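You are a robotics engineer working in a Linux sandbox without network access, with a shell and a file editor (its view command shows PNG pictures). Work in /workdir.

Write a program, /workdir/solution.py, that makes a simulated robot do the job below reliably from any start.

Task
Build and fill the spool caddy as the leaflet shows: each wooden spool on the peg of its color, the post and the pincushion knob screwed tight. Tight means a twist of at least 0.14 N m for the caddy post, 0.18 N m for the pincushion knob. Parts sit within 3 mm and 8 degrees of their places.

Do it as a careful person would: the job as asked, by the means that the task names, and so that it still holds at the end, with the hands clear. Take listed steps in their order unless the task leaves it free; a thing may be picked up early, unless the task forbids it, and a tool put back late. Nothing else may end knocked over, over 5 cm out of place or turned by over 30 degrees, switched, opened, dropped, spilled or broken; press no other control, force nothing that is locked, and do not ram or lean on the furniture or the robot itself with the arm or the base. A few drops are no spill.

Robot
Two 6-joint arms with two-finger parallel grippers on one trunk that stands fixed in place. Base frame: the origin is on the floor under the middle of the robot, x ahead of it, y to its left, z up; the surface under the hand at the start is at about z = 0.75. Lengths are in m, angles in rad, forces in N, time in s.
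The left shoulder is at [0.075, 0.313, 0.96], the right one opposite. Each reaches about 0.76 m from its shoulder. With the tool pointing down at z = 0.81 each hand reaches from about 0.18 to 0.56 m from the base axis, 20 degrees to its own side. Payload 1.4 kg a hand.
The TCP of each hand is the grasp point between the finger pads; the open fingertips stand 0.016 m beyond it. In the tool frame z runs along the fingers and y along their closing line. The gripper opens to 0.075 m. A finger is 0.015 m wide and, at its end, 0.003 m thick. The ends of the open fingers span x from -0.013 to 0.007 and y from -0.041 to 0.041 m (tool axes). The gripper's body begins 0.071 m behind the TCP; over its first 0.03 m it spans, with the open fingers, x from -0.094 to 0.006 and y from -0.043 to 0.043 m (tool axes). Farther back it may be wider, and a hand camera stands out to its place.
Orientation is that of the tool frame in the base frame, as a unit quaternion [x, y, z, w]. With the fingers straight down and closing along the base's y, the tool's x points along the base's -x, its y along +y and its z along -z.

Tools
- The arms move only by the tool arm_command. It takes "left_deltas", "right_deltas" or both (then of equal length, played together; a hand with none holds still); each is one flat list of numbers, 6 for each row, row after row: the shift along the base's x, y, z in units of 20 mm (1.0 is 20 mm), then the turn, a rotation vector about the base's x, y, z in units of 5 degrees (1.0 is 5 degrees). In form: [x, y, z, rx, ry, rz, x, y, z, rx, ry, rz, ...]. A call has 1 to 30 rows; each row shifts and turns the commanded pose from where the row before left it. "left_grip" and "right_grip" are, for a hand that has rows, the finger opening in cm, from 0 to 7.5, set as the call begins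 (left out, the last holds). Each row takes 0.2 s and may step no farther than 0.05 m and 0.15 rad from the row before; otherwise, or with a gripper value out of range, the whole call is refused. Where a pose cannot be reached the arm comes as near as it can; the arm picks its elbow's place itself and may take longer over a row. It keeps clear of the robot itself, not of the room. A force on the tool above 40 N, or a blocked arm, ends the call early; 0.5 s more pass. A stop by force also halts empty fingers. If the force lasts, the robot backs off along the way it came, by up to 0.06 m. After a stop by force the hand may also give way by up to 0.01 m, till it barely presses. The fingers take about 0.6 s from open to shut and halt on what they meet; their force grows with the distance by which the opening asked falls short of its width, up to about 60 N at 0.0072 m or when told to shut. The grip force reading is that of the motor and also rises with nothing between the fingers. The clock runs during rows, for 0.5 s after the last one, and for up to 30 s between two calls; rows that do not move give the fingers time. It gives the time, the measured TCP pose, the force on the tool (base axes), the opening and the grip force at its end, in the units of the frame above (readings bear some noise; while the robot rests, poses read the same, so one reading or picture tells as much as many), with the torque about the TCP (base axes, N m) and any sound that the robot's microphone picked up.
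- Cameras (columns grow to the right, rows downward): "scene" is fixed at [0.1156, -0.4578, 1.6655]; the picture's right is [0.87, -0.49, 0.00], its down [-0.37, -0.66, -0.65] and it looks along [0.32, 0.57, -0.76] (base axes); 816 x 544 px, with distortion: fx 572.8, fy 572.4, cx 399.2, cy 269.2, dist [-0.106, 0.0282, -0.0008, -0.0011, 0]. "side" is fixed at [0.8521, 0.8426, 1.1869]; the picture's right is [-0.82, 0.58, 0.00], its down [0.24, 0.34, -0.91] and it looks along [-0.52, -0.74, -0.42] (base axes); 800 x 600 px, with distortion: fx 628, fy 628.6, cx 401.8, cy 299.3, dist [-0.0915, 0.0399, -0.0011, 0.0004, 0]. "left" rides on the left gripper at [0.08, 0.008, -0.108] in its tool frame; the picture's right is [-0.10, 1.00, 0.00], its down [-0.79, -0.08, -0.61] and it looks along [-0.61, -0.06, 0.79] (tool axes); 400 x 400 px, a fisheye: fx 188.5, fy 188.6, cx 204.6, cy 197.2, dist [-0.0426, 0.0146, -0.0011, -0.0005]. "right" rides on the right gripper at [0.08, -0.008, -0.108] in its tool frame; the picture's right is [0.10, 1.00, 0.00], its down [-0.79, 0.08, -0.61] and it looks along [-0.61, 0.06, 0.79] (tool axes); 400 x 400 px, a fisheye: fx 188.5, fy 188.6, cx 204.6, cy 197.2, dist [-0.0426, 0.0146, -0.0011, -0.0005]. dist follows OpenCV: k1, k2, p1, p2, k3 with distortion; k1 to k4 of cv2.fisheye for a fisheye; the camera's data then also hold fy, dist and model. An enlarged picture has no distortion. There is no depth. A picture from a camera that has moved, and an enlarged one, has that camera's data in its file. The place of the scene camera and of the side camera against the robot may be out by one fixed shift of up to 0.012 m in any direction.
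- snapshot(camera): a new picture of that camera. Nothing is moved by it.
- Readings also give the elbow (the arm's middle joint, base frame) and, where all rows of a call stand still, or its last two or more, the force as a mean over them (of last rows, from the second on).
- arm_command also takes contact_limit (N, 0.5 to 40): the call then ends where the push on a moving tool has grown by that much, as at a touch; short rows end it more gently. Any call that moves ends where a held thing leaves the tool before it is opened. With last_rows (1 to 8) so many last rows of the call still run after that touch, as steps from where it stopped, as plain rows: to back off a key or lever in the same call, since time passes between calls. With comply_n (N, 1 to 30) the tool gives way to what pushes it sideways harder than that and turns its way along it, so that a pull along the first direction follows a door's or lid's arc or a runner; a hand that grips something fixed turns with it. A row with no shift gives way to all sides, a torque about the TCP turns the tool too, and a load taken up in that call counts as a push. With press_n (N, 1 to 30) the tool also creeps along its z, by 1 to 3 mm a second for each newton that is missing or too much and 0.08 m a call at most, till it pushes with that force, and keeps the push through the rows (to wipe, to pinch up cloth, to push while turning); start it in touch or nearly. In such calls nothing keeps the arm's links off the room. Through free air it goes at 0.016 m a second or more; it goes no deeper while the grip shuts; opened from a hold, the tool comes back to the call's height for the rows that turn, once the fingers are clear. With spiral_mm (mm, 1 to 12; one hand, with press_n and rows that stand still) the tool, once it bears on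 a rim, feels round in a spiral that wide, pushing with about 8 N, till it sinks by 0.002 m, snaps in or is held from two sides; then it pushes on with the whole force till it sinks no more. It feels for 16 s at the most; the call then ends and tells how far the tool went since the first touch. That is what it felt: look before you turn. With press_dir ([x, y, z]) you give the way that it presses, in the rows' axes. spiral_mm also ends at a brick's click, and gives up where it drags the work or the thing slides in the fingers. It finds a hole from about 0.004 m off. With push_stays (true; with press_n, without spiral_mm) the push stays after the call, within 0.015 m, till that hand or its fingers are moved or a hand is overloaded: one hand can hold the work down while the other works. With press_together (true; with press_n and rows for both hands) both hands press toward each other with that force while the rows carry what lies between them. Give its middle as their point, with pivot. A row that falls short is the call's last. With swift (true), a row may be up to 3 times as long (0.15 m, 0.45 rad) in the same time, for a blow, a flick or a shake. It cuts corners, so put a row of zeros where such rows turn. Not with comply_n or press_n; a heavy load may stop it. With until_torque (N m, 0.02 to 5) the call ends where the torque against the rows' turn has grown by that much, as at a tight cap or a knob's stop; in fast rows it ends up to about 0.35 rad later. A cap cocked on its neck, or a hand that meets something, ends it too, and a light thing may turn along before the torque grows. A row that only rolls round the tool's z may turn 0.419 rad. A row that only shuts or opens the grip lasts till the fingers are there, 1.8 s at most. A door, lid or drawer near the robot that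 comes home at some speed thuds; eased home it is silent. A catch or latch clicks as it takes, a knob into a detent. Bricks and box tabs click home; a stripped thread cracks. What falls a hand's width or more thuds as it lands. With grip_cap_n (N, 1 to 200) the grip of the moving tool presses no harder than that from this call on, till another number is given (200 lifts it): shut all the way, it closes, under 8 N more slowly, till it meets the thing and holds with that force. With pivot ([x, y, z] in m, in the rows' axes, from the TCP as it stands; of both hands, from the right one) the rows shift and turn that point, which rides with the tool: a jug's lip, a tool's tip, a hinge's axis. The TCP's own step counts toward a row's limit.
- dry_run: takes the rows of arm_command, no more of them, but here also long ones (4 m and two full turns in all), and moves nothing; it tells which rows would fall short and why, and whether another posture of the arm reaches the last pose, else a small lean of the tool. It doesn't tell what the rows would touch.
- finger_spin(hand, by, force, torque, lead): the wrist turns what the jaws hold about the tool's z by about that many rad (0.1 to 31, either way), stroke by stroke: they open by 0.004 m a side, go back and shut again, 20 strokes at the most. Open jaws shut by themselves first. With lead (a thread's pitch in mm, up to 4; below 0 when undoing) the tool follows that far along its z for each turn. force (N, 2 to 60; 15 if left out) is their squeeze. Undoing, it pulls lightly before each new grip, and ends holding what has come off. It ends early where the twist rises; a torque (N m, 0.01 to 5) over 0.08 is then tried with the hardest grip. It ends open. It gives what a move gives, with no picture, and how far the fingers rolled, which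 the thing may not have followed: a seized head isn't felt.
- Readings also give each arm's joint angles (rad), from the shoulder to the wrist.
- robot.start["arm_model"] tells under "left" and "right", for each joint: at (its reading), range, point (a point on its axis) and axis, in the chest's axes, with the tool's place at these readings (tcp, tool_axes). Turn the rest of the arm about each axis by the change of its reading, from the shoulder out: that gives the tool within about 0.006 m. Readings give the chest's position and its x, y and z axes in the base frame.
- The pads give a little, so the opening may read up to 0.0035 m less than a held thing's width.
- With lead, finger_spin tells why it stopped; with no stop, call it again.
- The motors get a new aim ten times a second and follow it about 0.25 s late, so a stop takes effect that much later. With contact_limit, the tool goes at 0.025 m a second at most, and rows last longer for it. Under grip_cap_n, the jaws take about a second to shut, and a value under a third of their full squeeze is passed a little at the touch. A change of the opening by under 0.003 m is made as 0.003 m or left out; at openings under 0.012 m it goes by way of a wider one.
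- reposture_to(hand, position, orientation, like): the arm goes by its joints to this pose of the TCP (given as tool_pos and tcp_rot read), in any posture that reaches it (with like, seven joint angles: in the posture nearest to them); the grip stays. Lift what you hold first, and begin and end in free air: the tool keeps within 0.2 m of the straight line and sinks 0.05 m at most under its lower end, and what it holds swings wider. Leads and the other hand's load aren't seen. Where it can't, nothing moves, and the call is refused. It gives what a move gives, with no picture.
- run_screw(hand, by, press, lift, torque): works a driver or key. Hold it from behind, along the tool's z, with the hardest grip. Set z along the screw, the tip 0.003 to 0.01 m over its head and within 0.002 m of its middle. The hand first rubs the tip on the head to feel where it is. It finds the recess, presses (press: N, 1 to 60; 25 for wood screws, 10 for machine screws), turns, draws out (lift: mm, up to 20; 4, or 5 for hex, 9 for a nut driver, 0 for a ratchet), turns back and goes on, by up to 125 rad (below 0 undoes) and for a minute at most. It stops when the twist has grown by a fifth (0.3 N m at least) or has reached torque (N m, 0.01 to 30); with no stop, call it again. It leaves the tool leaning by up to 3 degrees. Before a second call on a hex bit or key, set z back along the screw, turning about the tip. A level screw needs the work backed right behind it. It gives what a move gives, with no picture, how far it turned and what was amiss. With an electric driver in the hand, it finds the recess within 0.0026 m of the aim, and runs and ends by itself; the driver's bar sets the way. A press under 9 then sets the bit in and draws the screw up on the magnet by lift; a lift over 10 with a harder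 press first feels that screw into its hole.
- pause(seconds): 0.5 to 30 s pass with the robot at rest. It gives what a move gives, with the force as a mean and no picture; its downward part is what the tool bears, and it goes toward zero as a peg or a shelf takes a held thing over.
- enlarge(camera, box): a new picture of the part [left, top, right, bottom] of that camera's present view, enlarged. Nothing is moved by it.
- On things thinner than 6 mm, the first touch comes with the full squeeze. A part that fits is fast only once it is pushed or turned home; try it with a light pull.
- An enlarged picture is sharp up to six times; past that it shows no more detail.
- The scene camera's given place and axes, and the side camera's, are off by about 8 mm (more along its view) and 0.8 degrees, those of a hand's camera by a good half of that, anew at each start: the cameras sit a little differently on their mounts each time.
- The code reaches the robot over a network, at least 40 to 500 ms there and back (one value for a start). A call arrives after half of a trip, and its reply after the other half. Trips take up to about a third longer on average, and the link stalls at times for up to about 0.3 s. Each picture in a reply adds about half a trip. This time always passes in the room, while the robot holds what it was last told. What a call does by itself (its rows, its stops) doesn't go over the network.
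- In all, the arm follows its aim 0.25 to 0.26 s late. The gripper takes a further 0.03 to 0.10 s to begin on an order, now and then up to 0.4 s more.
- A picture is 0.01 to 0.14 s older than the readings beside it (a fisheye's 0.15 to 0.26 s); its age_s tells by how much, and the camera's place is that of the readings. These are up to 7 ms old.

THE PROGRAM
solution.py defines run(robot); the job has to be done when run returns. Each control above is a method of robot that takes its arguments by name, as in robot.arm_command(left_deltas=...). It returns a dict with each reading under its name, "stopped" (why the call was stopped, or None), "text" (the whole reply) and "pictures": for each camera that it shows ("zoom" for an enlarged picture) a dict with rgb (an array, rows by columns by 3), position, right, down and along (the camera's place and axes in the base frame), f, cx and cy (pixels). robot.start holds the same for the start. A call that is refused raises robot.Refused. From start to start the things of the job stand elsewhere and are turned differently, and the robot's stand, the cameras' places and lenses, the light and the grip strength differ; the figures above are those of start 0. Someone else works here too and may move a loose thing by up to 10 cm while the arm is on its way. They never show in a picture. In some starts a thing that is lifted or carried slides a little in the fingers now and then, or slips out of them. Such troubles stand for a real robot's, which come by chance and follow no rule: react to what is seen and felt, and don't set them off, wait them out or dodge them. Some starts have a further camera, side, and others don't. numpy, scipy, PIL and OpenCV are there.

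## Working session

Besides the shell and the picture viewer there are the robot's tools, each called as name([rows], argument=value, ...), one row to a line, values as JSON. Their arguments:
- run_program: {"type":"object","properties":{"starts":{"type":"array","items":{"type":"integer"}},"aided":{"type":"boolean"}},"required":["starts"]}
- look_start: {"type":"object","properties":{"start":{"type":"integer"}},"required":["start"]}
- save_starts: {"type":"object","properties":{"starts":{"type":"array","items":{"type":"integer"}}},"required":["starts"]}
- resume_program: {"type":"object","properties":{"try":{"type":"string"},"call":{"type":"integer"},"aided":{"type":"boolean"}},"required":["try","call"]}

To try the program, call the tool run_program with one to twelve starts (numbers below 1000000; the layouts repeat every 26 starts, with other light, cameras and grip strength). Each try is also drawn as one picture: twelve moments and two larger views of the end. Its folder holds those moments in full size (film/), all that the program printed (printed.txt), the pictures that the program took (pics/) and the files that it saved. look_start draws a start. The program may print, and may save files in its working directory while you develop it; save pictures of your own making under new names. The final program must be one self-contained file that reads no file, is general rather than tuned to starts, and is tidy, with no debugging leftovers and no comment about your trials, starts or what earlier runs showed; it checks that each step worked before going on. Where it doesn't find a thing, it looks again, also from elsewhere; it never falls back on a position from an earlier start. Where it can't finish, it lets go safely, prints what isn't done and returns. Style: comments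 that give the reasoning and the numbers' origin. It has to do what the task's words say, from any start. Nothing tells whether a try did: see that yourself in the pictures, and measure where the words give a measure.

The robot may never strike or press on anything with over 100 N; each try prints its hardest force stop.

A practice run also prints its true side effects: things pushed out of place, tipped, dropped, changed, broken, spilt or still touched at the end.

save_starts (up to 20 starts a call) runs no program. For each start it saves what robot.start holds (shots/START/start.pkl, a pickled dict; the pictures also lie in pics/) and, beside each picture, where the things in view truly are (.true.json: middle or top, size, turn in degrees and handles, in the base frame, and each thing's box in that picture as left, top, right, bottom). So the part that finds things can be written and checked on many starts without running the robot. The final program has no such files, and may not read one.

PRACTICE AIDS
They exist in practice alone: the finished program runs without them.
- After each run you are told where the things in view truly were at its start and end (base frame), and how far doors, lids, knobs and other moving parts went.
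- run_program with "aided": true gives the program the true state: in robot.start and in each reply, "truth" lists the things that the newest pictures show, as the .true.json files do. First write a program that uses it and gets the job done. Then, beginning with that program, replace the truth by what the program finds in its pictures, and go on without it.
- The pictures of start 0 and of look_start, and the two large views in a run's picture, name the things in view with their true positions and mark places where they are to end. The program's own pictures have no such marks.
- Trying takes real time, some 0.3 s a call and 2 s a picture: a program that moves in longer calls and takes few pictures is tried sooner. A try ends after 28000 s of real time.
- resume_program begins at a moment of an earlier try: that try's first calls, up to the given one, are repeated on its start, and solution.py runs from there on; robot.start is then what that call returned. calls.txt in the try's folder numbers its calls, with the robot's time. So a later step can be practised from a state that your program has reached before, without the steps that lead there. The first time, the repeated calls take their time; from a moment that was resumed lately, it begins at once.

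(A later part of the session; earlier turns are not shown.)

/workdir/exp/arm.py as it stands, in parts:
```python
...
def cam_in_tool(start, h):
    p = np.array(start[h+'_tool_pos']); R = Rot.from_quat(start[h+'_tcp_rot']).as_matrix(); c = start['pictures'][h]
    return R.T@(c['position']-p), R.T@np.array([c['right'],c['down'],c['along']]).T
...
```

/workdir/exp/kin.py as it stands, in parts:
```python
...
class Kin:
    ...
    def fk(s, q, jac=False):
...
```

```bash
cd /workdir && cat shapecal.py partcal.py fingcal.py t4.py t6.py dump.py mont.py
```

```text
for f in ('common','kin','arm','vis'): exec(open(f'exp/{f}.py').read())
def shapecal(fn, par, free, obs, reaches=(6,4,3,2,2), verbose=True):
    """obs: list of [view,R,p]; poses free per view"""
    par=dict(par)
    for reach in reaches:
        sh=fn(**par); ds=[]
        for k in free:
            s2=fn(**{**par,k:par[k]+0.01}); ds.append(((s2.circ-sh.circ)/0.01,(s2.seg-sh.seg)/0.01))
        blocks=[]
        for o in obs:
            v,R,p=o[:3]; P,n,off,W,ID,uv=measure(v,sh,R,p,reach); J=jac(v,P,n,p); Pl=(P-p)@R; g=J[:,:3]@R
            isc=ID<1000; ci=np.where(isc,ID,0); si=np.where(isc,0,ID-1000)
            ctr=np.where(isc[:,None],sh.circ[ci,:2],sh.seg[si,:2]); e=Pl[:,:2]-ctr; e/=np.linalg.norm(e,axis=1)[:,None]
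            u=np.clip((Pl[:,2]-sh.seg[si,3])/(sh.seg[si,5]-sh.seg[si,3]+1e-12),0,1)[:,None]
            K=[]
            for dc,dg in ds:
                d=np.where(isc[:,None],dc[ci],np.c_[dg[si,:2],dg[si,2:4]*(1-u)+dg[si,4:6]*u])
                K.append((g[:,:2]*(d[:,:2]+d[:,2:3]*e)).sum(1)+g[:,2]*d[:,3])
            blocks.append([J,np.array(K).T,off,W,np.zeros(6),np.r_[o[4]-p,logr(o[3]@R.T)] if len(o)>3 else np.zeros(6),o[5] if len(o)>3 else np.array([1e4]*3+[100]*3)])
        y=np.zeros(len(free))
        for it in range(6):
            S=np.eye(len(free))*1.0; b=np.zeros(len(free)); keep=[]
            for J,K,off,W,x,x0,pw in blocks:
                e=off-J@x-K@y; w=W/(1+(e/max(0.5,reach*0.5*0.6**it))**2)
                A=np.linalg.inv(J.T@(J*w[:,None])+np.diag(pw)); B=J.T@(K*w[:,None]); c=J.T@(w*off)+pw*x0
                S+=K.T@(K*w[:,None])-B.T@A@B; b+=K.T@(w*off)-B.T@A@c; keep.append((A,B,c))
            y=np.linalg.solve(S,b)
            for bl,(A,B,c) in zip(blocks,keep): bl[4]=A@(c-B@y)
        for k,d in zip(free,y): par[k]=float(par[k]+d)
        for o,bl in zip(obs,blocks): o[2]=o[2]+bl[4][:3]; o[1]=rv(bl[4][3:])@o[1]
        e=np.concatenate([bl[2]-bl[0]@bl[4]-bl[1]@y for bl in blocks]); W=np.concatenate([bl[3] for bl in blocks])
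    if verbose: print({k:round(par[k],2) for k in par},'inl',round((W*(abs(e)<0.8)).sum()/W.sum(),3),'med',round(np.median(abs(e[W>0.5])),3))
    return par
def base2(ring=66,disc=16.5,dz=0.1,pr=3,ph=30,pc=1,pt=2,R0=85,R1=88,R2=88,R3=85,z0=0,z1=3,z2=17,sr=3,sh=14,sc=1,st=2):
    top=20
    L=[(0,0,[(0,z0),(R0,z0,'w'),(R1,z1,'w'),(R2,z2,'w'),(R3,top,'w'),(0,top,'t')]),(0,0,[(sr,top),(sr,top+sh-sc,'s'),(st,top+sh,'s'),(0,top+sh,'s')])]
    for i,c in enumerate(COLS):
        a=-np.pi/2+2*np.pi*i/7
        L.append((ring*np.cos(a),ring*np.sin(a),[(disc,top+dz),(pr,top+dz,c),(pr,top+ph-pc,'p'),(pt,top+ph,'p'),(0,top+ph,'p')]))
    return Shape(L)
if __name__=='__main__':
    import inspect
    res=pickle.load(open('cal.pkl','rb'))
    par={k:p.default for k,p in inspect.signature(base2).parameters.items()}
    for s in res:
        L=[x for x in res[s] if x['q']>0.55]
        obs=[[View(x['pic']),x['R'],x['p']] for x in L]
        p2=shapecal(base2,par,[k for k in par if k not in('ring','dz','pc','sc')],obs)
        for x,o in zip(L,obs): x['R'],x['p']=o[1:]
        res[s]=L
    pickle.dump(res,open('cal2.pkl','wb'))
from shapecal import *
from mont import mont
from scipy.optimize import least_squares
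import inspect, sys
def grav(k,q):
    p,R,J,P,A=k.fk(q,True)
    pts=[((P[1]+P[2])/2,1.47,2),((P[2]+P[3])/2,0.98,3),((P[3]+P[4])/2,0.47,4),((P[4]+P[5])/2,0.4,5),(p+R@[-0.045,0,-0.09],0.7,6)]
    return np.array([sum(m*A[i]@np.cross(c-P[i],[0,0,-9.81]) for c,m,n in pts if n>i) for i in range(6)])
def calib(s):
    res=pickle.load(open('cal2.pkl','rb'))[s]; st=pickle.load(open(f'shots/{s}/start.pkl','rb')); out={}
    for h in ('left','right'):
        k=Kin(st,h); ct,cR=cam_in_tool(st,h)
        def getq(pic,last,k=k,ct=ct,cR=cR,h=h):
            v=View(pic); Rm=v.R@cR.T; return k.ik(v.t-Rm@ct,Rm,np.array(last[h+'_joint angles'])[JIDX])[0]
        def cam(x,q,g,k=k,ct=ct,cR=cR):
            p,R=k.fk(q+x[:6]+x[15:21]*g); return R@cR@rv(x[9:12]),p+x[12:15]+R@(ct+x[6:9])
        D=[]
        for x in res:
            if x['cam']!=h: continue
            v=View(x['pic']); Rw=x['R0']@x['R'].T; q=getq(x['pic'],x['last']); D.append((q,grav(k,q),Rw@v.R,x['p0']+Rw@(v.t-x['p'])))
        B=res[0]['p0']
        def resid(x):
            o=[]
            for q,g,Rt,tt in D:
                Rc,tc=cam(x,q,g); o.append(np.r_[(tc+Rc@(Rt.T@(B-tt))-B)/0.001,logr(Rc@Rt.T)/0.003])
            return np.r_[np.ravel(o),x/np.r_[[0.05]*6,[0.004]*3,[0.01]*3,[0.003]*3,[0.01]*6]]
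        x=least_squares(resid,np.zeros(21),loss='soft_l1').x
        out[h]=lambda pic,last,x=x,k=k,getq=getq,cam=cam:(lambda q:cam(x,q,grav(k,q)))(getq(pic,last))
    for x in res:
        if x['cam'] in('scene','side'):
            v=View(x['pic']); Rw=x['R0']@x['R'].T; out[x['cam']]=lambda pic,last,a=Rw@v.R,b=x['p0']+Rw@(v.t-x['p']):(a,b)
    return out
def spool(R=14.75,f=2.5,ri=12,g=5,t=14,b=3.6,l0=5,l1=12.3,H=40,c=0.4):
    return Shape([(0,0,[(b,0),(l0,0,'p'),(l1,0,'c'),(R-c,0,'p'),(R,c,'p'),(R,f,'p'),(ri,g,'p'),(t,g,'c'),(t,H-g,'c'),(ri,H-g,'c'),(R,H-f,'p'),(R,H-c,'p'),(R-c,H,'p'),(l1,H,'p'),(l0,H,'c'),(b,H,'p'),(b,0,'h')])])
def post(b=3.2,r0=15,z0=16,r1=10.5,z1=20,r2=12,z2=28,r3=12,z3=58,r4=9,z4=66,r5=14,z5=75,r6=14,z6=80,sr=3,H=110,st=2):
    return Shape([(0,0,[(0,14),(b,14,'h'),(b,0,'h'),(r0,0,'w'),(r0,z0,'w'),(r1,z1,'w'),(r2,z2,'w'),(r3,z3,'w'),(r4,z4,'w'),(r5,z5,'w'),(r6,z6,'w'),(sr,z6,'w'),(sr,H-1,'s'),(st,H,'s'),(0,H,'s')])])
def tier(R=53,T=6,hr=13,hz=16,b=3.3,pr=2.4,pz=21,ring=40,pt=1.6,Rt=52.3,Rb=53):
    L=[(0,0,[(b,0),(Rb,0,'w'),(R,T-0.7,'w'),(Rt,T,'w'),(hr,T,'w'),(hr,hz,'w'),(b,hz,'w'),(b,0,'h')])]
    for a in np.pi/4+np.pi/2*np.arange(4): L.append((ring*np.cos(a),ring*np.sin(a),[(pr,T),(pr,pz-1.2,'p'),(pt,pz,'p'),(0,pz,'p')]))
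    return Shape(L)
def knob(r0=15,z0=13,r1=22.5,z1=20,z2=30,r2=21.5,r3=19.5,r4=14.5,r5=8,H=45):
    return Shape([(0,0,[(0,0),(r0,0,'w'),(r0,z0,'w'),(r1,z1,'w'),(r1,z2,'w'),(r2,z2,'r'),(r3,36,'r'),(r4,41,'r'),(r5,44,'r'),(0,H,'r')])])
def thimble(r0=9.5,z0=2,r1=8.5,z1=3.5,r2=7,z2=18,r3=4.5,H=21):
    return Shape([(0,0,[(0,0),(r0,0,'b'),(r0,z0,'b'),(r1,z1,'b'),(r2,z2,'b'),(r3,H,'b'),(0,H,'b')])])
def bobbin(R=10.3,f=0.8,t=9.5,b=3,H=11.7):
    return Shape([(0,0,[(b,0),(R,0,'s'),(R,f,'s'),(t,f,'s'),(t,H-f,'k'),(R,H-f,'s'),(R,H,'s'),(b,H,'s'),(b,0,'h')])])
def truth_pose(t):
    R=rv([0,0,np.radians(t['yaw'])])@rv([np.radians(t['tilt']),0,0])
    return R,np.array(t['centre'])-R[:,2]*t['size'][2]/2
def slide(v,sh,R,p,rad=24):
    best=None; o=(v.t-p)@R; P,T,W,ID=sh.edges(o,6*np.linalg.norm(o)/v.f); P=P@R.T+p; T=T@R.T
    uv=v.proj(P); tn=v.proj(P+1e-4*T)-uv; tn/=np.linalg.norm(tn,axis=1)[:,None]; n=np.c_[-tn[:,1],tn[:,0]]
    im=cv2.GaussianBlur(v.img,(0,0),1.2); gx=cv2.Sobel(im,-1,1,0)/8; gy=cv2.Sobel(im,-1,0,1)/8
    g=np.stack(np.meshgrid(np.arange(-rad,rad+1,1.5),np.arange(-rad,rad+1,1.5)),-1).reshape(-1,1,2); u=uv[None]+g
    sc=(np.minimum(np.linalg.norm(v.sample(u,gx)*n[:,:1]+v.sample(u,gy)*n[:,1:],axis=2),8)*W).sum(1)
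    d=g[sc.argmax(),0]; return p+v.R[:,:2]@d*((p-v.t)@v.R[:,2])/v.f
if __name__=='__main__':
    cams=calib(0); log=pickle.load(open('runs/006_start0/log.pkl','rb')); TT=log[0][3]['truth']
    ims=[]; allobs={}
    for tags,fn,fixed in ((('orange','purple','green'),spool,('H','c','ri')),(('post',),post,('H',)),(('tier',),tier,('R',)),(('knob',),knob,('H',)),(('thimble',),thimble,('H',)),(('bobbin',),bobbin,('H',))):
        par={k:p.default for k,p in inspect.signature(fn).parameters.items()}; sh=fn(); obs=[]
        for n,tag,k,r,d in log:
            if n!='enlarge' or tag not in tags: continue
            pic=r['pictures']['zoom']; v=View(pic,*cams[k['camera']](pic,r['last'])); t=[t for t in TT if tag in t['name']][0]
            R,p=truth_pose(t); p=slide(v,sh,R,p); obs.append([v,R,p])
        allobs[tags[0]]=obs
        ims+=[draw(o[0],[(sh,o[1],o[2])],1) for o in (obs[1],obs[3])]+[cv2.resize(draw(o[0],[(sh,o[1],o[2])],1)[:,100:700][:600],(400,400)) for o in obs[-2:]]
    pickle.dump(allobs,open('partobs.pkl','wb'))
    mont(ims[4:20],'v/a.png',4)
from partcal import *
from scipy.spatial import cKDTree
log=pickle.load(open('runs/006_start0/log.pkl','rb')); st=pickle.load(open('shots/0/start.pkl','rb'))
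obs=[(k['camera'],r['last'][k['camera']+'_opening'],r['pictures']['zoom']) for n,t,k,r,d in log if n=='enlarge' and t=='fing']
obs=[o for o in obs if o[1]>0.01]
def mount(h):
    sg=1 if h=='left' else -1
    return Rot.from_matrix(cam_in_tool(st,h)[1]).as_matrix(),np.array([0.08,0.008*sg,-0.108])
V0=np.array([[5,15,-40],[6.5,6.3,-15],[7,3.2,13],[7,2,16],[7,0,15.3],[-3,0,15.3],[-29,0,-20]],float)
def outline(V,op,side): return np.c_[V[:,0],side*(V[:,1]+op*500),V[:,2]]*1e-3
views=[]
for h,op,p in obs:
    v=View(p); g=cv2.resize(v.img.max(2),None,fx=4,fy=4,interpolation=cv2.INTER_CUBIC); m=(g<0.62*np.median(g[:300])).astype(np.uint8)
    c=np.vstack([c[:,0] for c in cv2.findContours(m,cv2.RETR_LIST,cv2.CHAIN_APPROX_NONE)[0]]); c=(c+0.5)/4-0.5; c=c[(c>2).all(1)&(c<397).all(1)]
    views.append((h,op,v,*mount(h),c,cKDTree(c)))
def setcam(x,h,v,R,t):
    d=x[V0.size+(0 if h=='left' else 6):][:6]; v.R=R@rv(d[3:]*1e-3); v.t=t+d[:3]*1e-3
def resid(x,data):
    V=V0+x[:V0.size].reshape(-1,3); out=[]
    for (h,op,v,R,t,c,tr),D in zip(views,data):
        setcam(x,h,v,R,t)
        for side,i,pts in D:
            a,b=v.proj(outline(V,op,side)[i:i+2]); n=np.array([a[1]-b[1],b[0]-a[0]]); out.append((pts-a)@n/np.linalg.norm(n))
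    pri=np.r_[x[:V0.size]/np.array([[3,8,0.1],[2,3,5],[.3,2,.3],[.05,.3,.05],[.1,.5,1],[3,.5,.5],[5,.5,.1]]).ravel(),x[V0.size:]/np.tile([3,3,3,6,6,6],2)]
    return np.r_[np.concatenate(out)/0.5,pri]
x=np.zeros(V0.size+12)
for reach in (60,60,40,30,20,12,8,6,3,3,2):
    V=V0+x[:V0.size].reshape(-1,3); data=[]
    for h,op,v,R,t,c,tr in views:
        setcam(x,h,v,R,t); D=[]
        for side in (1,-1):
            uv=v.proj(outline(V,op,side))
            for i in (0,1,2,3,4,5):
                if i>=4 and reach>10: continue
                a,b=uv[i:i+2]; L=np.linalg.norm(b-a); P=a+np.linspace(0.15,0.85,max(4,int(L/12)))[:,None]*(b-a); P=P[(P>5).all(1)&(P<395).all(1)]
                if not len(P): continue
                if reach>25:
                    if i!=3: continue
                    near=c[np.linalg.norm(c-uv[3],axis=1)<reach*v.f/1000+10]; D.append((side,3,near[near[:,1].argmin()][None].repeat(5,0))); D.append((side,1,near[near[:,1].argmin()][None]+[[side*0.001*v.f/0.14,0]]*5)); continue
                d,j=tr.query(P); D.append((side,i,c[j][d<reach]))
        data.append(D)
    x0=x.copy(); k=V0.size if reach>25 else 0
    r=least_squares(lambda y:resid(np.r_[x0[:k],y],data),x[k:],loss='cauchy',f_scale=max(1,reach/4)); x[k:]=r.x; print(reach,len(r.fun),np.median(abs(r.fun))*.5)
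V=V0+x[:V0.size].reshape(-1,3); print(V.round(2),x[V0.size:].round(1))
ims=[]
for h,op,v,R,t,c,tr in views:
    im=np.ascontiguousarray(v.rgb[...,::-1])
    for side in (1,-1): cv2.polylines(im,[np.round(v.proj(outline(V,op,side))*16).astype(np.int32)],False,(0,0,255),1,cv2.LINE_AA,4)
    ims.append(im)
mont([ims[i] for i in (0,4,5,9)],'v/a.png',4)
for f in ('common','kin','arm','vis'): exec(open(f'exp/{f}.py').read())
from scipy.optimize import least_squares
res=pickle.load(open('cal2.pkl','rb'))
def grav(k,q):
    p,R,J,P,A=k.fk(q,True)
    pts=[((P[1]+P[2])/2,1.47,2),((P[2]+P[3])/2,0.98,3),((P[3]+P[4])/2,0.47,4),((P[4]+P[5])/2,0.4,5),(p+R@[-0.045,0,-0.09],0.7,6)]
    return np.array([sum(m*A[i]@np.cross(c-P[i],[0,0,-9.81]) for c,m,n in pts if n>i) for i in range(6)])
for s in res:
    st=pickle.load(open(f'shots/{s}/start.pkl','rb'))
    for h in ('left','right'):
        k=Kin(st,h); ct,cR=cam_in_tool(st,h); D=[]
        for x in res[s]:
            if x['cam']!=h: continue
            v=View(x['pic']); Rw=x['R0']@x['R'].T; Rt=Rw@v.R; tt=x['p0']+Rw@(v.t-x['p'])
            Rm=v.R@cR.T; pm=v.t-Rm@ct
            q=k.ik(pm,Rm,np.array(x['last'][h+'_joint angles'])[JIDX])[0]
            Rtool=Rt@cR.T; ptool=tt-Rtool@ct
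            D.append((q,Rt,tt,grav(k,q),np.sign(x['qc'][-1]-x['qc'][0]),ptool-pm,np.degrees(logr(Rtool@Rm.T))))
        print(s,h,len(D),'raw TCP err mean',np.mean([d[5] for d in D],0)*1000,'sd',np.std([d[5] for d in D],0)*1000,'rot',np.mean([d[6] for d in D],0),np.std([d[6] for d in D],0))
        def resid(x,mode):
            out=[]
            for q,Rt,tt,g,sg,_,_ in D:
                dq=x[:6].copy()
                if mode>0: dq+=x[15:21]*g
                if mode>1: dq+=x[21:27]*sg
                p,R=k.fk(q+dq); p=p+x[12:15]
                Rc=R@cR@rv(x[9:12]); tc=p+R@(ct+x[6:9]); B=x0b
                out.append(np.r_[(tc+Rc@(Rt.T@(B-tt))-B)/0.0005,logr(Rc@Rt.T)/0.003])
            return np.r_[np.ravel(out),x/np.r_[[0.05]*6,[0.004]*3,[0.01]*3,[0.003]*3,[0.02]*6,[0.01]*6]]
        x0b=res[s][0]['p0']+[0,0,0.02]
        for mode in (0,1,2):
            r=least_squares(resid,np.zeros(27),args=(mode,),loss='soft_l1'); e=r.fun[:-27].reshape(-1,6)
            print('  mode',mode,'rms mm',np.round(e[:,:3].std(0)*0.5,2),'deg',np.round(np.degrees(e[:,3:].std(0)*0.003),2))
        x=r.x*1000; print('    off',x[:6].round(0),'cam',x[6:9].round(1),x[9:12].round(0),'base',x[12:15].round(1),'g',x[15:21].round(1),'bl',x[21:].round(1))
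from partcal import *
from t3 import coarse
log=pickle.load(open('runs/007_start4/log.pkl','rb')); st=pickle.load(open('shots/4/start.pkl','rb'))
cams=calib(4); k=Kin(st,'left'); ct,cR=cam_in_tool(st,'left'); sh=base2(disc=16.47,pr=2.93,ph=29.4,pt=2.45,R0=83,R1=87.4,R2=87.75,R3=83.95,z0=-1,z1=3.4,z2=13.4,sr=2.5,sh=13.8,st=1.9)
b=[t for t in log[-1][3]['truth']+log[3][3]['truth']+log[4][3]['truth']+log[5][3]['truth'] if t['name']=='caddy base'][0]; R0=rv([0,0,np.radians(b['yaw'])]); p0=np.array(b['centre'][:2]+[0.75])
out={}; prev=None
for n,tag,kw,r,dt in log:
    if 'qc' in r: qc=r['qc'][-1]
    if tag.startswith('settle'):
        q=k.ik(np.array(r['left_tool_pos']),Rot.from_quat(r['left_tcp_rot']).as_matrix(),qc)[0]; print(tag,r['clock'],np.round((qc-q)*1000).astype(int),end=' | ' if n!='pause' or True else '\n')
    if n!='enlarge' or kw['camera']!='left': continue
    pic=r['pictures']['zoom']; v0=View(pic); Rm=v0.R@cR.T; q=k.ik(v0.t-Rm@ct,Rm,qc)[0]
    v=View(pic,*cams['left'](pic,r['last'])); R,p,ql,_=fit(v,sh,R0,p0)
    c=p+R@[0,0,0.02]; Q=(c-v.t)@v.R; Rq=v.R.T@R
    if tag!='s':
        j=int(tag[1]); _,Rt,J,P,A=k.fk(q,True); g=-np.cross(A[j],c-P[j])@v.R; wr=-A[j]@v.R
        d=((Q-prev[0])@g/0.0001**2+logr(Rq@prev[1].T)@wr/0.0007**2)/(g@g/0.0001**2+1/0.0007**2)
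        out.setdefault(j,[]).append((qc[j]-prev[3][j],q[j]-prev[2][j],d,qc[j]-q[j]))
    prev=(Q,Rq,q,qc)
print()
for j,a in out.items():
    a=np.array(a)*1000; print('j',j+1,'step',a[0,0].round(1))
    for nm,i in (('read',1),('link',2),('c-r',3)): print('  ',nm,' '.join('%.1f'%x for x in a[:,i]))
import json, glob, pickle, sys
for s in range(16):
    th = {}
    st = pickle.load(open(f'shots/{s}/start.pkl','rb'))
    for f in sorted(glob.glob(f'shots/{s}/pics/*.true.json')):
        for t in json.load(open(f))['things']:
            th[(t['name'], tuple(t['centre']))] = t
    print('START', s, list(st['pictures']), st['pictures']['scene']['position'], st['pictures']['scene']['rgb'].shape, st['pictures']['scene']['f'], st['left_tool_pos'], st['right_tool_pos'], st['chest position'])
    print('   ', '; '.join(f"{t['name'].replace('wooden spool','').replace('pink-wound steel','')} {t['centre'][0]:.2f},{t['centre'][1]:.2f},{t['centre'][2]:.3f}" + (f" T{t['tilt']} y{t['yaw']:.0f}" if t['tilt']>0 else '') for k,t in sorted(th.items())))
import sys, cv2, numpy as np
def mont(files, out, cols, w=None):
    ims=[cv2.imread(f) if isinstance(f,str) else f for f in files]
    if w: ims=[cv2.resize(i,(w,int(i.shape[0]*w/i.shape[1])),interpolation=cv2.INTER_AREA if w<i.shape[1] else cv2.INTER_CUBIC) for i in ims]
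    H=max(i.shape[0] for i in ims); W=max(i.shape[1] for i in ims)
    rows=(len(ims)+cols-1)//cols
    M=np.zeros((rows*H,cols*W,3),np.uint8)
    for k,i in enumerate(ims):
        M[k//cols*H:k//cols*H+i.shape[0],k%cols*W:k%cols*W+i.shape[1]]=i
    cv2.imwrite(out,M)
if __name__=='__main__':
    mont(sys.argv[4:],sys.argv[1],int(sys.argv[2]),int(sys.argv[3]) or None)
```

View /workdir/start0/pics/000_scene.png

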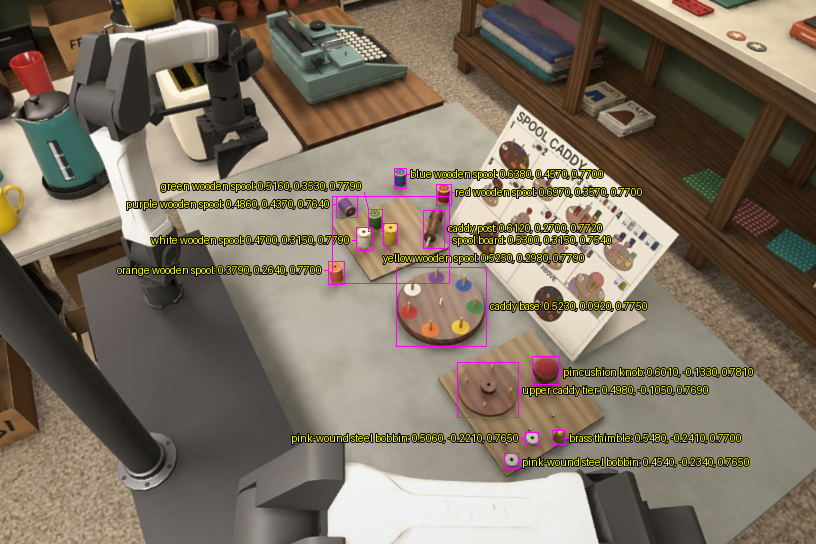

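```bash
cd /workdir && python3 - <<'E'
import json, glob, pickle
for s in range(16):
    th = {}
    st = pickle.load(open(f'shots/{s}/start.pkl','rb'))
    for f in sorted(glob.glob(f'shots/{s}/pics/*.true.json')):
        for t in json.load(open(f))['things']:
            th[(t['name'], tuple(t['centre']))] = t
    def nm(n):
        for a,b in (('pink-wound steel bobbin','bob'),(' wooden spool',''),('caddy base','BASE'),('caddy post','post'),('upper caddy tier','tier'),('pincushion knob','knob'),('brass thimble','thim'),('spool caddy leaflet','LEAF'),('spool board','SB'),('bobbin board','BB')): n=n.replace(a,b)
        return n[:4]
    print(s, '; '.join(f"{nm(t['name'])} {t['centre'][0]*100:.0f},{t['centre'][1]*100:.0f}" + (f" T{t['tilt']:.0f}" if t['tilt']>2 else '') for k,t in sorted(th.items())))
print(json.load(open('shots/0/pics/000_scene.true.json'))['things'][:2])
E
nproc; free -g | head -2
```

```text
0 blue 64,46; thim 55,-24; BASE 52,9; post 61,27 T87; gree 52,35; oran 38,26; knob 60,-13; bob 43,-34; bob 45,-23; bob 51,-22; purp 49,44 T90; red 70,36; SB 53,32; tier 50,-10; whit 47,32; yell 52,30
1 blue 38,23; thim 72,-13; BASE 53,14; post 37,31 T91; gree 46,46; oran 53,29; knob 40,-20; bob 46,-17; bob 46,-27; bob 52,-16; purp 54,45; red 65,33 T58; SB 53,36; tier 50,-6; whit 47,36; yell 52,38
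2 blue 65,25 T62; thim 72,-25; BASE 55,10; post 61,44 T91; gree 45,38; oran 65,39; knob 61,-6; bob 46,-20; bob 51,-33; bob 52,-20; purp 53,35; red 33,24; SB 53,32; tier 50,-10; whit 44,32; yell 53,30
3 blue 32,23; BB 54,-14; thim 64,-24; BASE 55,9; post 57,51 T91; gree 45,45 T90; oran 77,34; knob 38,-27; bob 31,-3; bob 51,-24; bob 52,-19; purp 53,38; red 31,13; tier 50,-10; whit 47,32; yell 54,33
4 blue 68,32; thim 59,-30; BASE 52,2; post 33,38 T91; gree 46,31; oran 52,47; knob 77,-23; bob 30,-4; bob 44,-28; bob 51,-30; purp 52,32; red 61,28; SB 53,26; tier 50,-16; whit 47,25; yell 53,26
5 blue 38,15; thim 70,-17; BASE 55,8; post 69,37 T91; gree 46,40; oran 48,48; knob 56,-30; bob 48,-25; bob 52,-20; bob 62,-5; purp 53,40; red 41,25 T90; SB 53,32; tier 50,-10; whit 47,32; yell 52,33
6 blue 70,34; thim 64,-0; BASE 52,9; post 41,22 T91; gree 47,38; oran 40,43; knob 76,-22; bob 48,-19; bob 51,-34; bob 52,-20; purp 50,46 T90; red 53,25; SB 53,32; tier 50,-10; whit 47,32; yell 53,32
7 blue 51,34; thim 31,21; BASE 52,18; post 59,45 T91; gree 47,48; oran 28,42; knob 69,-15; bob 46,-13; bob 52,-10; bob 55,-16 T90; purp 53,48; red 44,34; SB 53,42; tier 50,-0; whit 46,42; yell 52,39
8 blue 71,38; thim 58,1; BASE 55,14; post 40,28 T91; gree 45,43; oran 61,33; knob 35,-24; bob 45,-17; bob 50,-22 T90; bob 63,-4; purp 54,44; red 36,50; SB 53,36; tier 50,-6; whit 47,36; yell 53,36
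9 blue 75,41; BB 54,-10; thim 37,-23; BASE 55,12; post 57,31 T91; gree 46,44; oran 30,16; knob 73,-15; bob 42,9; bob 45,-16; bob 50,-16; purp 46,51 T90; red 65,49; tier 54,-6; whit 46,38; yell 52,38
10 blue 57,45; thim 63,-33; BASE 54,10; post 30,22 T91; gree 52,41; oran 30,42; knob 74,-17; bob 32,2; bob 46,-20; bob 52,-20; purp 45,37; red 32,16; SB 53,32; tier 50,-10; whit 47,32; yell 53,32
11 blue 34,22; thim 52,-33; BASE 53,4; post 38,10 T91; gree 46,33; oran 46,18; knob 59,-36; bob 43,-36; bob 44,-23; bob 52,-24; purp 52,33; red 59,20; SB 52,27; tier 50,-16; whit 46,27; yell 52,27
12 blue 44,41; thim 53,12; BASE 52,29; post 49,48 T91; gree 23,48; oran 35,30; knob 44,11; bob 70,8; bob 70,24; bob 71,-2 T90; purp 30,49; red 43,57; SB 36,46; tier 64,14; whit 32,41; yell 36,46
13 blue 41,12; thim 51,-20; BASE 54,19; post 58,32 T83; gree 47,54 T90; oran 72,48; knob 75,-11; bob 37,7; bob 46,-15; bob 51,-14; purp 53,48; red 39,30; SB 53,42; tier 56,-0; whit 47,43; yell 53,42
14 blue 38,31; thim 61,-26; BASE 55,-3; post 54,35 T91; gree 51,34 T90; oran 50,38; knob 78,-30; bob 48,-37; bob 49,-30; bob 53,-34; purp 53,26; red 47,8 T90; SB 53,22; tier 50,-20; whit 45,23; yell 53,22
15 blue 48,29; thim 36,-23; BASE 52,12; post 60,47 T84; gree 52,45; oran 66,35 T90; knob 71,-18; bob 46,-16; bob 52,-17; bob 61,-12; purp 46,45; red 59,41; SB 53,36; tier 51,-6; whit 47,36; yell 53,36
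[{'name': 'caddy base', 'centre': [0.523, 0.092, 0.775], 'size': [0.176, 0.176, 0.05], 'yaw': -101.0, 'tilt': 0, 'foot_top_z': [0.75, 0.8], 'box': [396, 267, 486, 346]}, {'name': 'green wooden spool', 'centre': [0.516, 0.353, 0.779], 'size': [0.03, 0.029, 0.04], 'yaw': -168.0, 'tilt': 0, 'foot_top_z': [0.759, 0.799], 'box': [368, 209, 382, 231]}]
2
               total        used        free      shared  buff/cache   available
Mem:               3           0           3           0           0           3
```

```bash
cd /workdir && python3 mont.py v/a.png 4 480 $(for s in 1 2 3 5 7 8 9 10 11 12 13 15; do ls shots/$s/pics/*scene.png; done)
```

```text
(no output)
```

View /workdir/v/a.png

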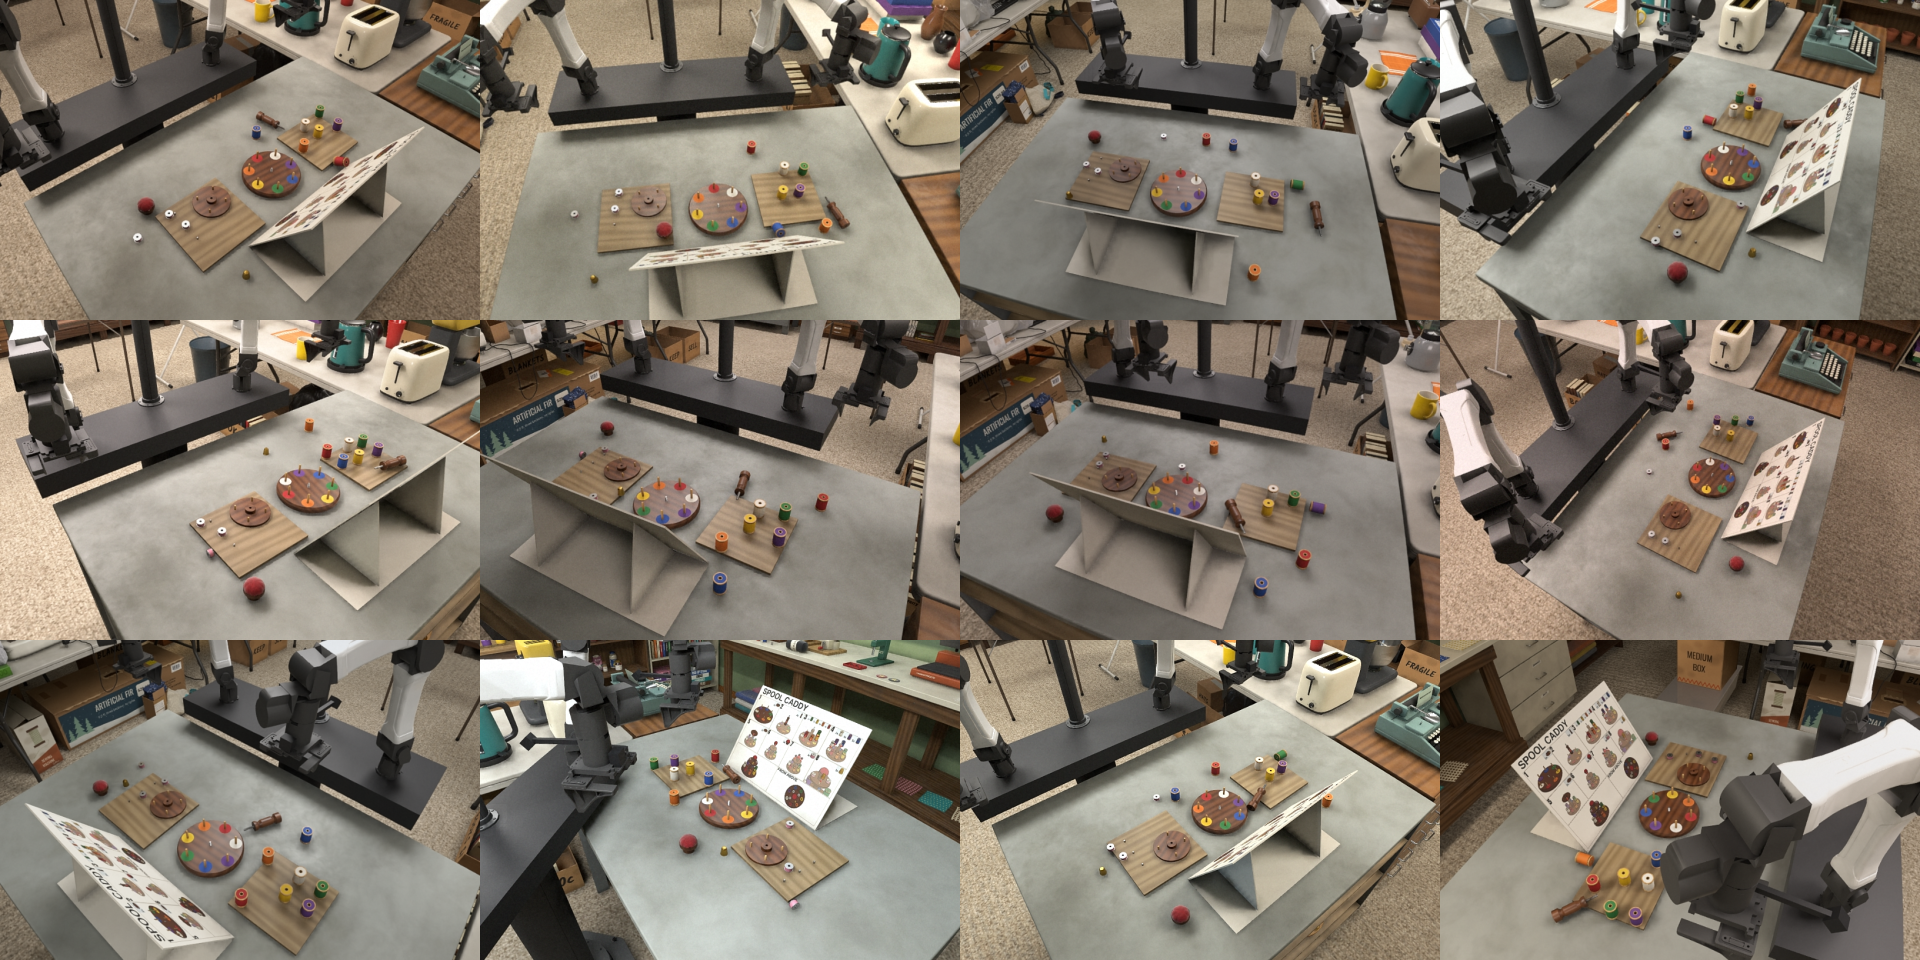

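```bash
cd /workdir && cat > t7.py <<'E'
for f in ('common','kin','arm','vis'): exec(open(f'exp/{f}.py').read())
np.set_printoptions(precision=5)
for s in (0,12):
  st=pickle.load(open(f'shots/{s}/start.pkl','rb'))
  for h in ('left','right'):
    k=Kin(st,h); p,R,J,P,A=k.fk(np.array([0,0,np.pi/2,0,np.pi/2,0]),True)
    print(s,h,'P',P.round(4).tolist(),'\n A',A.round(3).tolist(),'\n p',p,'R',R.round(3).tolist(), '\n lim',k.lim.tolist())
    print('  cam',cam_in_tool(st,h)[0],cam_in_tool(st,h)[1].round(4).tolist())
for s in range(16):
  st=pickle.load(open(f'shots/{s}/start.pkl','rb')); print(s,st['chest position'],st['chest axes'][0],st['left_tool_pos'],st['right_tool_pos'])
print(st.keys()); print({k:(v if k!='rgb' else 0) for k,v in st['pictures']['left'].items()})
E
python3 t7.py
```

```text
0 left P [[0.06, 0.3, 0.9191], [0.08, 0.2999, 0.96], [0.08, 0.3, 1.224], [0.325, 0.3, 1.2841], [0.3991, 0.3, 1.3235], [0.4343, 0.3, 1.284]] 
 A [[0.0, 0.0, -1.0], [-0.0, 1.0, 0.0], [-0.0, 1.0, -0.0], [-0.0, 1.0, -0.0], [-0.0, -0.0, 1.0], [-1.0, -0.0, -0.0]] 
 p [0.56531 0.30009 1.24008] R [[0.0, -0.0, 1.0], [-0.0, 1.0, 0.0], [-1.0, -0.0, 0.0]] 
 lim [[-2.58309, 3.01942], [-1.53589, 2.05949], [0.03491, 3.05433], [-1.53589, 1.53589], [0.03491, 3.10669], [-2.05949, 2.05949]]
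  cam [ 0.08013  0.00788 -0.1072 ] [[-0.0973, -0.7872, -0.609], [0.9953, -0.0761, -0.0606], [0.0014, -0.6119, 0.791]]
0 right P [[0.06, -0.3, 0.9191], [0.08, -0.3, 0.96], [0.08, -0.3, 1.224], [0.325, -0.3, 1.2839], [0.3989, -0.3001, 1.3234], [0.4342, -0.3, 1.284]] 
 A [[0.0, 0.0, 1.0], [0.0, 1.0, 0.0], [0.0, 1.0, -0.0], [0.0, 1.0, -0.0], [-0.0, 0.0, -1.0], [1.0, -0.0, -0.0]] 
 p [ 0.56518 -0.30004  1.23999] R [[-0.0, 0.0, 1.0], [-0.0, 1.0, -0.0], [-1.0, -0.0, -0.0]] 
 lim [[-2.58309, 3.01942], [-1.53589, 2.05949], [0.03491, 3.05433], [-1.53589, 1.53589], [0.03491, 3.10669], [-2.05949, 2.05949]]
  cam [ 0.0798  -0.00744 -0.10834] [[0.0988, -0.7872, -0.6088], [0.9951, 0.0776, 0.0612], [-0.0009, -0.6119, 0.791]]
12 left P [[0.06, 0.3, 0.9191], [0.08, 0.2999, 0.96], [0.08, 0.3, 1.224], [0.325, 0.3, 1.284], [0.3991, 0.3, 1.3236], [0.4343, 0.3, 1.284]] 
 A [[0.0, 0.0, -1.0], [-0.0, 1.0, 0.0], [-0.0, 1.0, 0.0], [-0.0, 1.0, -0.0], [0.0, 0.0, 1.0], [-1.0, -0.0, 0.0]] 
 p [0.56529 0.3     1.24001] R [[-0.0, -0.0, 1.0], [0.0, 1.0, 0.0], [-1.0, 0.0, -0.0]] 
 lim [[-2.58309, 3.01942], [-1.53589, 2.05949], [0.03491, 3.05433], [-1.53589, 1.53589], [0.03491, 3.10669], [-2.05949, 2.05949]]
  cam [ 0.07934  0.00776 -0.10718] [[-0.0962, -0.7868, -0.6097], [0.9954, -0.077, -0.0576], [-0.0016, -0.6124, 0.7905]]
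12 right P [[0.06, -0.3, 0.9191], [0.08, -0.3, 0.96], [0.08, -0.3, 1.224], [0.325, -0.3, 1.284], [0.399, -0.3, 1.3234], [0.4343, -0.3, 1.2839]] 
 A [[0.0, 0.0, 1.0], [-0.0, 1.0, 0.0], [-0.0, 1.0, 0.0], [-0.0, 1.0, 0.0], [-0.0, -0.0, -1.0], [1.0, 0.0, -0.0]] 
 p [ 0.56524 -0.29994  1.24001] R [[-0.0, -0.0, 1.0], [0.0, 1.0, 0.0], [-1.0, 0.0, -0.0]] 
 lim [[-2.58309, 3.01942], [-1.53589, 2.05949], [0.03491, 3.05433], [-1.53589, 1.53589], [0.03491, 3.10669], [-2.05949, 2.05949]]
  cam [ 0.07963 -0.00806 -0.10853] [[0.0963, -0.7872, -0.6092], [0.9953, 0.076, 0.059], [-0.0003, -0.6121, 0.7909]]
0 [0.0, 0.0002, 0.96] [1.0, -0.0004, 0.0] [0.2352, 0.4906, 0.9664] [0.2823, -0.4289, 0.9675]
1 [-0.0001, -0.0001, 0.96] [1.0, -0.0004, 0.0] [0.2345, 0.4938, 1.0262] [0.2838, -0.4263, 1.0076]
2 [-0.0, 0.0001, 0.9599] [1.0, 0.0, 0.0] [0.2499, 0.4797, 0.9677] [0.2713, -0.4454, 0.9917]
3 [-0.0001, -0.0, 0.96] [1.0, -0.0004, 0.0] [0.2593, 0.4697, 0.9675] [0.3043, -0.1312, 0.9709]
4 [-0.0001, 0.0001, 0.96] [1.0, 0.0, 0.0] [0.2623, 0.4677, 1.013] [0.2669, -0.4626, 0.9675]
5 [-0.0, -0.0001, 0.96] [1.0, 0.0, 0.0] [0.2969, 0.1525, 1.0237] [0.2706, -0.4518, 0.9682]
6 [-0.0001, -0.0001, 0.9599] [1.0, -0.0004, 0.0] [0.2338, 0.4936, 0.9671] [0.2838, -0.4245, 0.9674]
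7 [-0.0001, -0.0001, 0.96] [1.0, 0.0, 0.0] [0.1881, 0.528, 0.9707] [0.3071, -0.3745, 0.9682]
8 [0.0002, 0.0001, 0.96] [1.0, -0.0004, 0.0] [0.2085, 0.517, 0.9676] [0.2991, -0.3979, 0.9703]
9 [0.0002, 0.0001, 0.9601] [1.0, -0.0004, 0.0] [0.2223, 0.5033, 1.0004] [0.2678, -0.042, 0.9715]
10 [-0.0, -0.0, 0.96] [1.0, -0.0004, 0.0] [0.2984, 0.1452, 0.9713] [0.2775, -0.443, 0.9715]
11 [0.0, -0.0001, 0.96] [1.0, -0.0004, 0.0] [0.3026, 0.1456, 0.9703] [0.2587, -0.4671, 0.9686]
12 [-0.0, 0.0, 0.9601] [1.0, 0.0, 0.0] [0.3181, 0.4268, 0.9703] [0.2704, 0.0089, 0.9723]
13 [-0.0, 0.0, 0.9599] [1.0, -0.0004, 0.0] [0.2374, 0.4967, 0.9673] [0.2841, -0.4275, 0.9686]
14 [-0.0, -0.0001, 0.9599] [1.0, -0.0004, 0.0] [0.2724, 0.447, 0.964] [0.253, -0.4767, 0.9683]
15 [0.0002, -0.0, 0.96] [1.0, 0.0, 0.0] [0.2317, 0.4962, 1.0165] [0.287, -0.4204, 0.9679]
dict_keys(['stopped', 'text', 'clock', 'left_tool_pos', 'left_tcp_rot', 'left_force', 'left_moment', 'left_opening', 'left_finger_force', 'left_joint angles', 'left_elbow', 'right_tool_pos', 'right_tcp_rot', 'right_force', 'right_moment', 'right_opening', 'right_finger_force', 'right_joint angles', 'right_elbow', 'chest position', 'chest axes', 'pictures', 'arm_model'])
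{'position': array([0.152 , 0.5035, 1.1233]), 'right': array([0.0936, 0.9956, 0.0055]), 'down': array([ 0.7853, -0.0773,  0.6143]), 'along': array([ 0.6119, -0.0532, -0.7891]), 'f': 188.5, 'cx': 204.6, 'cy': 197.2, 'fy': 188.6, 'dist': array([-0.0426,  0.0146, -0.0011, -0.0005]), 'model': 'fisheye', 'age_s': 0.183, 'rgb': 0}
```

```bash
cd /workdir && cat exp/e4.py | tail -18; python3 - <<'E'
import pickle, numpy as np
from scipy.spatial.transform import Rotation as Rot
np.set_printoptions(precision=5,suppress=True)
log=pickle.load(open('runs/007_start4/log.pkl','rb'))
n=0
for name,tag,kw,r,dt in log:
    if r.get('stopped') and n<1: print(name,tag,r['stopped'],r['text'][:900]); n+=1
print([ (name,tag) for name,tag,kw,r,dt in log if name=='dry_run'][:3])
for h in ('left','right'):
    T=[];RR=[]
    for s in (0,4,6):
        for name,tag,kw,r,dt in pickle.load(open(f'runs/005_start{s}/log.pkl','rb')):
            if name=='enlarge' and kw['camera']==h:
                c=r['pictures']['zoom']; l=r['last']; p=np.array(l[h+'_tool_pos']); R=Rot.from_quat(l[h+'_tcp_rot']).as_matrix()
                T.append(R.T@(c['position']-p)); RR.append(R.T@np.array([c['right'],c['down'],c['along']]).T)
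    print(h,np.median(T,0),np.std(T,0),Rot.from_matrix(RR).mean().as_matrix(),Rot.from_matrix(RR).mean().as_rotvec())
print(r.keys())
for name,tag,kw,r,dt in log:
    if name=='enlarge': print(r.keys(), r['text'][:400], kw, {k:v for k,v in r['pictures']['zoom'].items() if k!='rgb'}); break
E
```

```text
    # settling after a longer move
    for n in (0,1,2,4):
        c.goq(h,q+[0.1,-0.2,0.1,0.1,0.1,0.1],extra=3); c.goq(h,q,'settle%d'%n,extra=n)
        for i in range(3): c.call('pause','settle%d'%n,seconds=0.5); c.log[-1][3]['qc']=q[None]
    c.goq(h,q+[0,-0.2,0,0,0,0])
    for r,ph in ((0.66,45),(0.672,45),(0.69,50),(0.70,55),(0.715,60)):
        p=np.array([0.06+r*np.cos(0.3),0.3+r*np.sin(0.3),0.78]); R=tool_R(np.degrees(0.3),ph); p0,R0=c.cmd[h]
        out=c.call('dry_run',left_deltas=[float(x) for x in list((p-p0)/0.02)+list(np.degrees(logr(R@R0.T))/5)]); print(r,ph,k.ik(p,R,[-0.3,1.2,0.5,0.5,1.57,0]),out['text'][:120])
    h='right'; k=c.kin[h]; home=c.qc[h].copy()
    for pos,ph,z0 in (([0.36,-0.45],0,0.80),([0.6,-0.47],72,0.85)):
        q,ok=k.ik(np.array(pos+[0.9]),tool_R(-20,ph),home); c.goq(h,q,right_grip=0.5)
        for z in np.arange(z0,z0-0.085,-0.005):
            q,ok=k.ik(np.array(pos+[z]),tool_R(-20,ph),q); r=c.goq(h,q,'touch',extra=1)
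            print(ph,'%.3f'%z,r['right_tool_pos'],r['right_force'],r['stopped'],np.round((q-c.q(h))*1000))
            if r['stopped'] or r['right_force'][2]>25: break
        c.look('scene',c.pose(h)[0],0.15,'touch')
        c.goq(h,k.ik(np.array(pos+[0.9]),tool_R(-20,ph),q)[0])
    c.save(); print(' '*2500)
[('dry_run', ''), ('dry_run', ''), ('dry_run', '')]
left [ 0.08017  0.00763 -0.10724] [0.00035 0.00027 0.00021] [[-0.09673 -0.7873  -0.60893]
 [ 0.99531 -0.07693 -0.05866]
 [-0.00066 -0.61175  0.79105]] [-0.49681 -0.54637  1.6012 ]
right [ 0.07935 -0.00779 -0.10836] [0.00024 0.00028 0.00021] [[ 0.09779 -0.78715 -0.60896]
 [ 0.99521  0.07686  0.06047]
 [-0.0008  -0.61196  0.79089]] [-0.534   -0.48296  1.41542]
dict_keys(['stopped', 'text', 'clock', 'left_tool_pos', 'left_tcp_rot', 'left_force', 'left_mean force', 'left_moment', 'left_opening', 'left_finger_force', 'left_joint angles', 'left_elbow', 'right_tool_pos', 'right_tcp_rot', 'right_force', 'right_mean force', 'right_moment', 'right_opening', 'right_finger_force', 'right_joint angles', 'right_elbow', "right joints allow a turn about the tool's z of", 'chest position', 'chest axes', 'truth', 'pictures', 'qc'])
dict_keys(['stopped', 'text', '0.75 times; it has an f, cx and cy of its own', 'truth', 'pictures', 'last']) 0.75 times; it has an f, cx and cy of its own {'camera': 'left', 'box': [99, 18, 280, 198]} {'position': array([0.4472, 0.0852, 0.9405]), 'right': array([0.6032, 0.7969, 0.0332]), 'down': array([ 0.4051, -0.3419,  0.848 ]), 'along': array([ 0.687 , -0.4981, -0.529 ]), 'f': 140.6, 'cx': 301.3, 'cy': 301.3, 'age_s': 0.175}
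```

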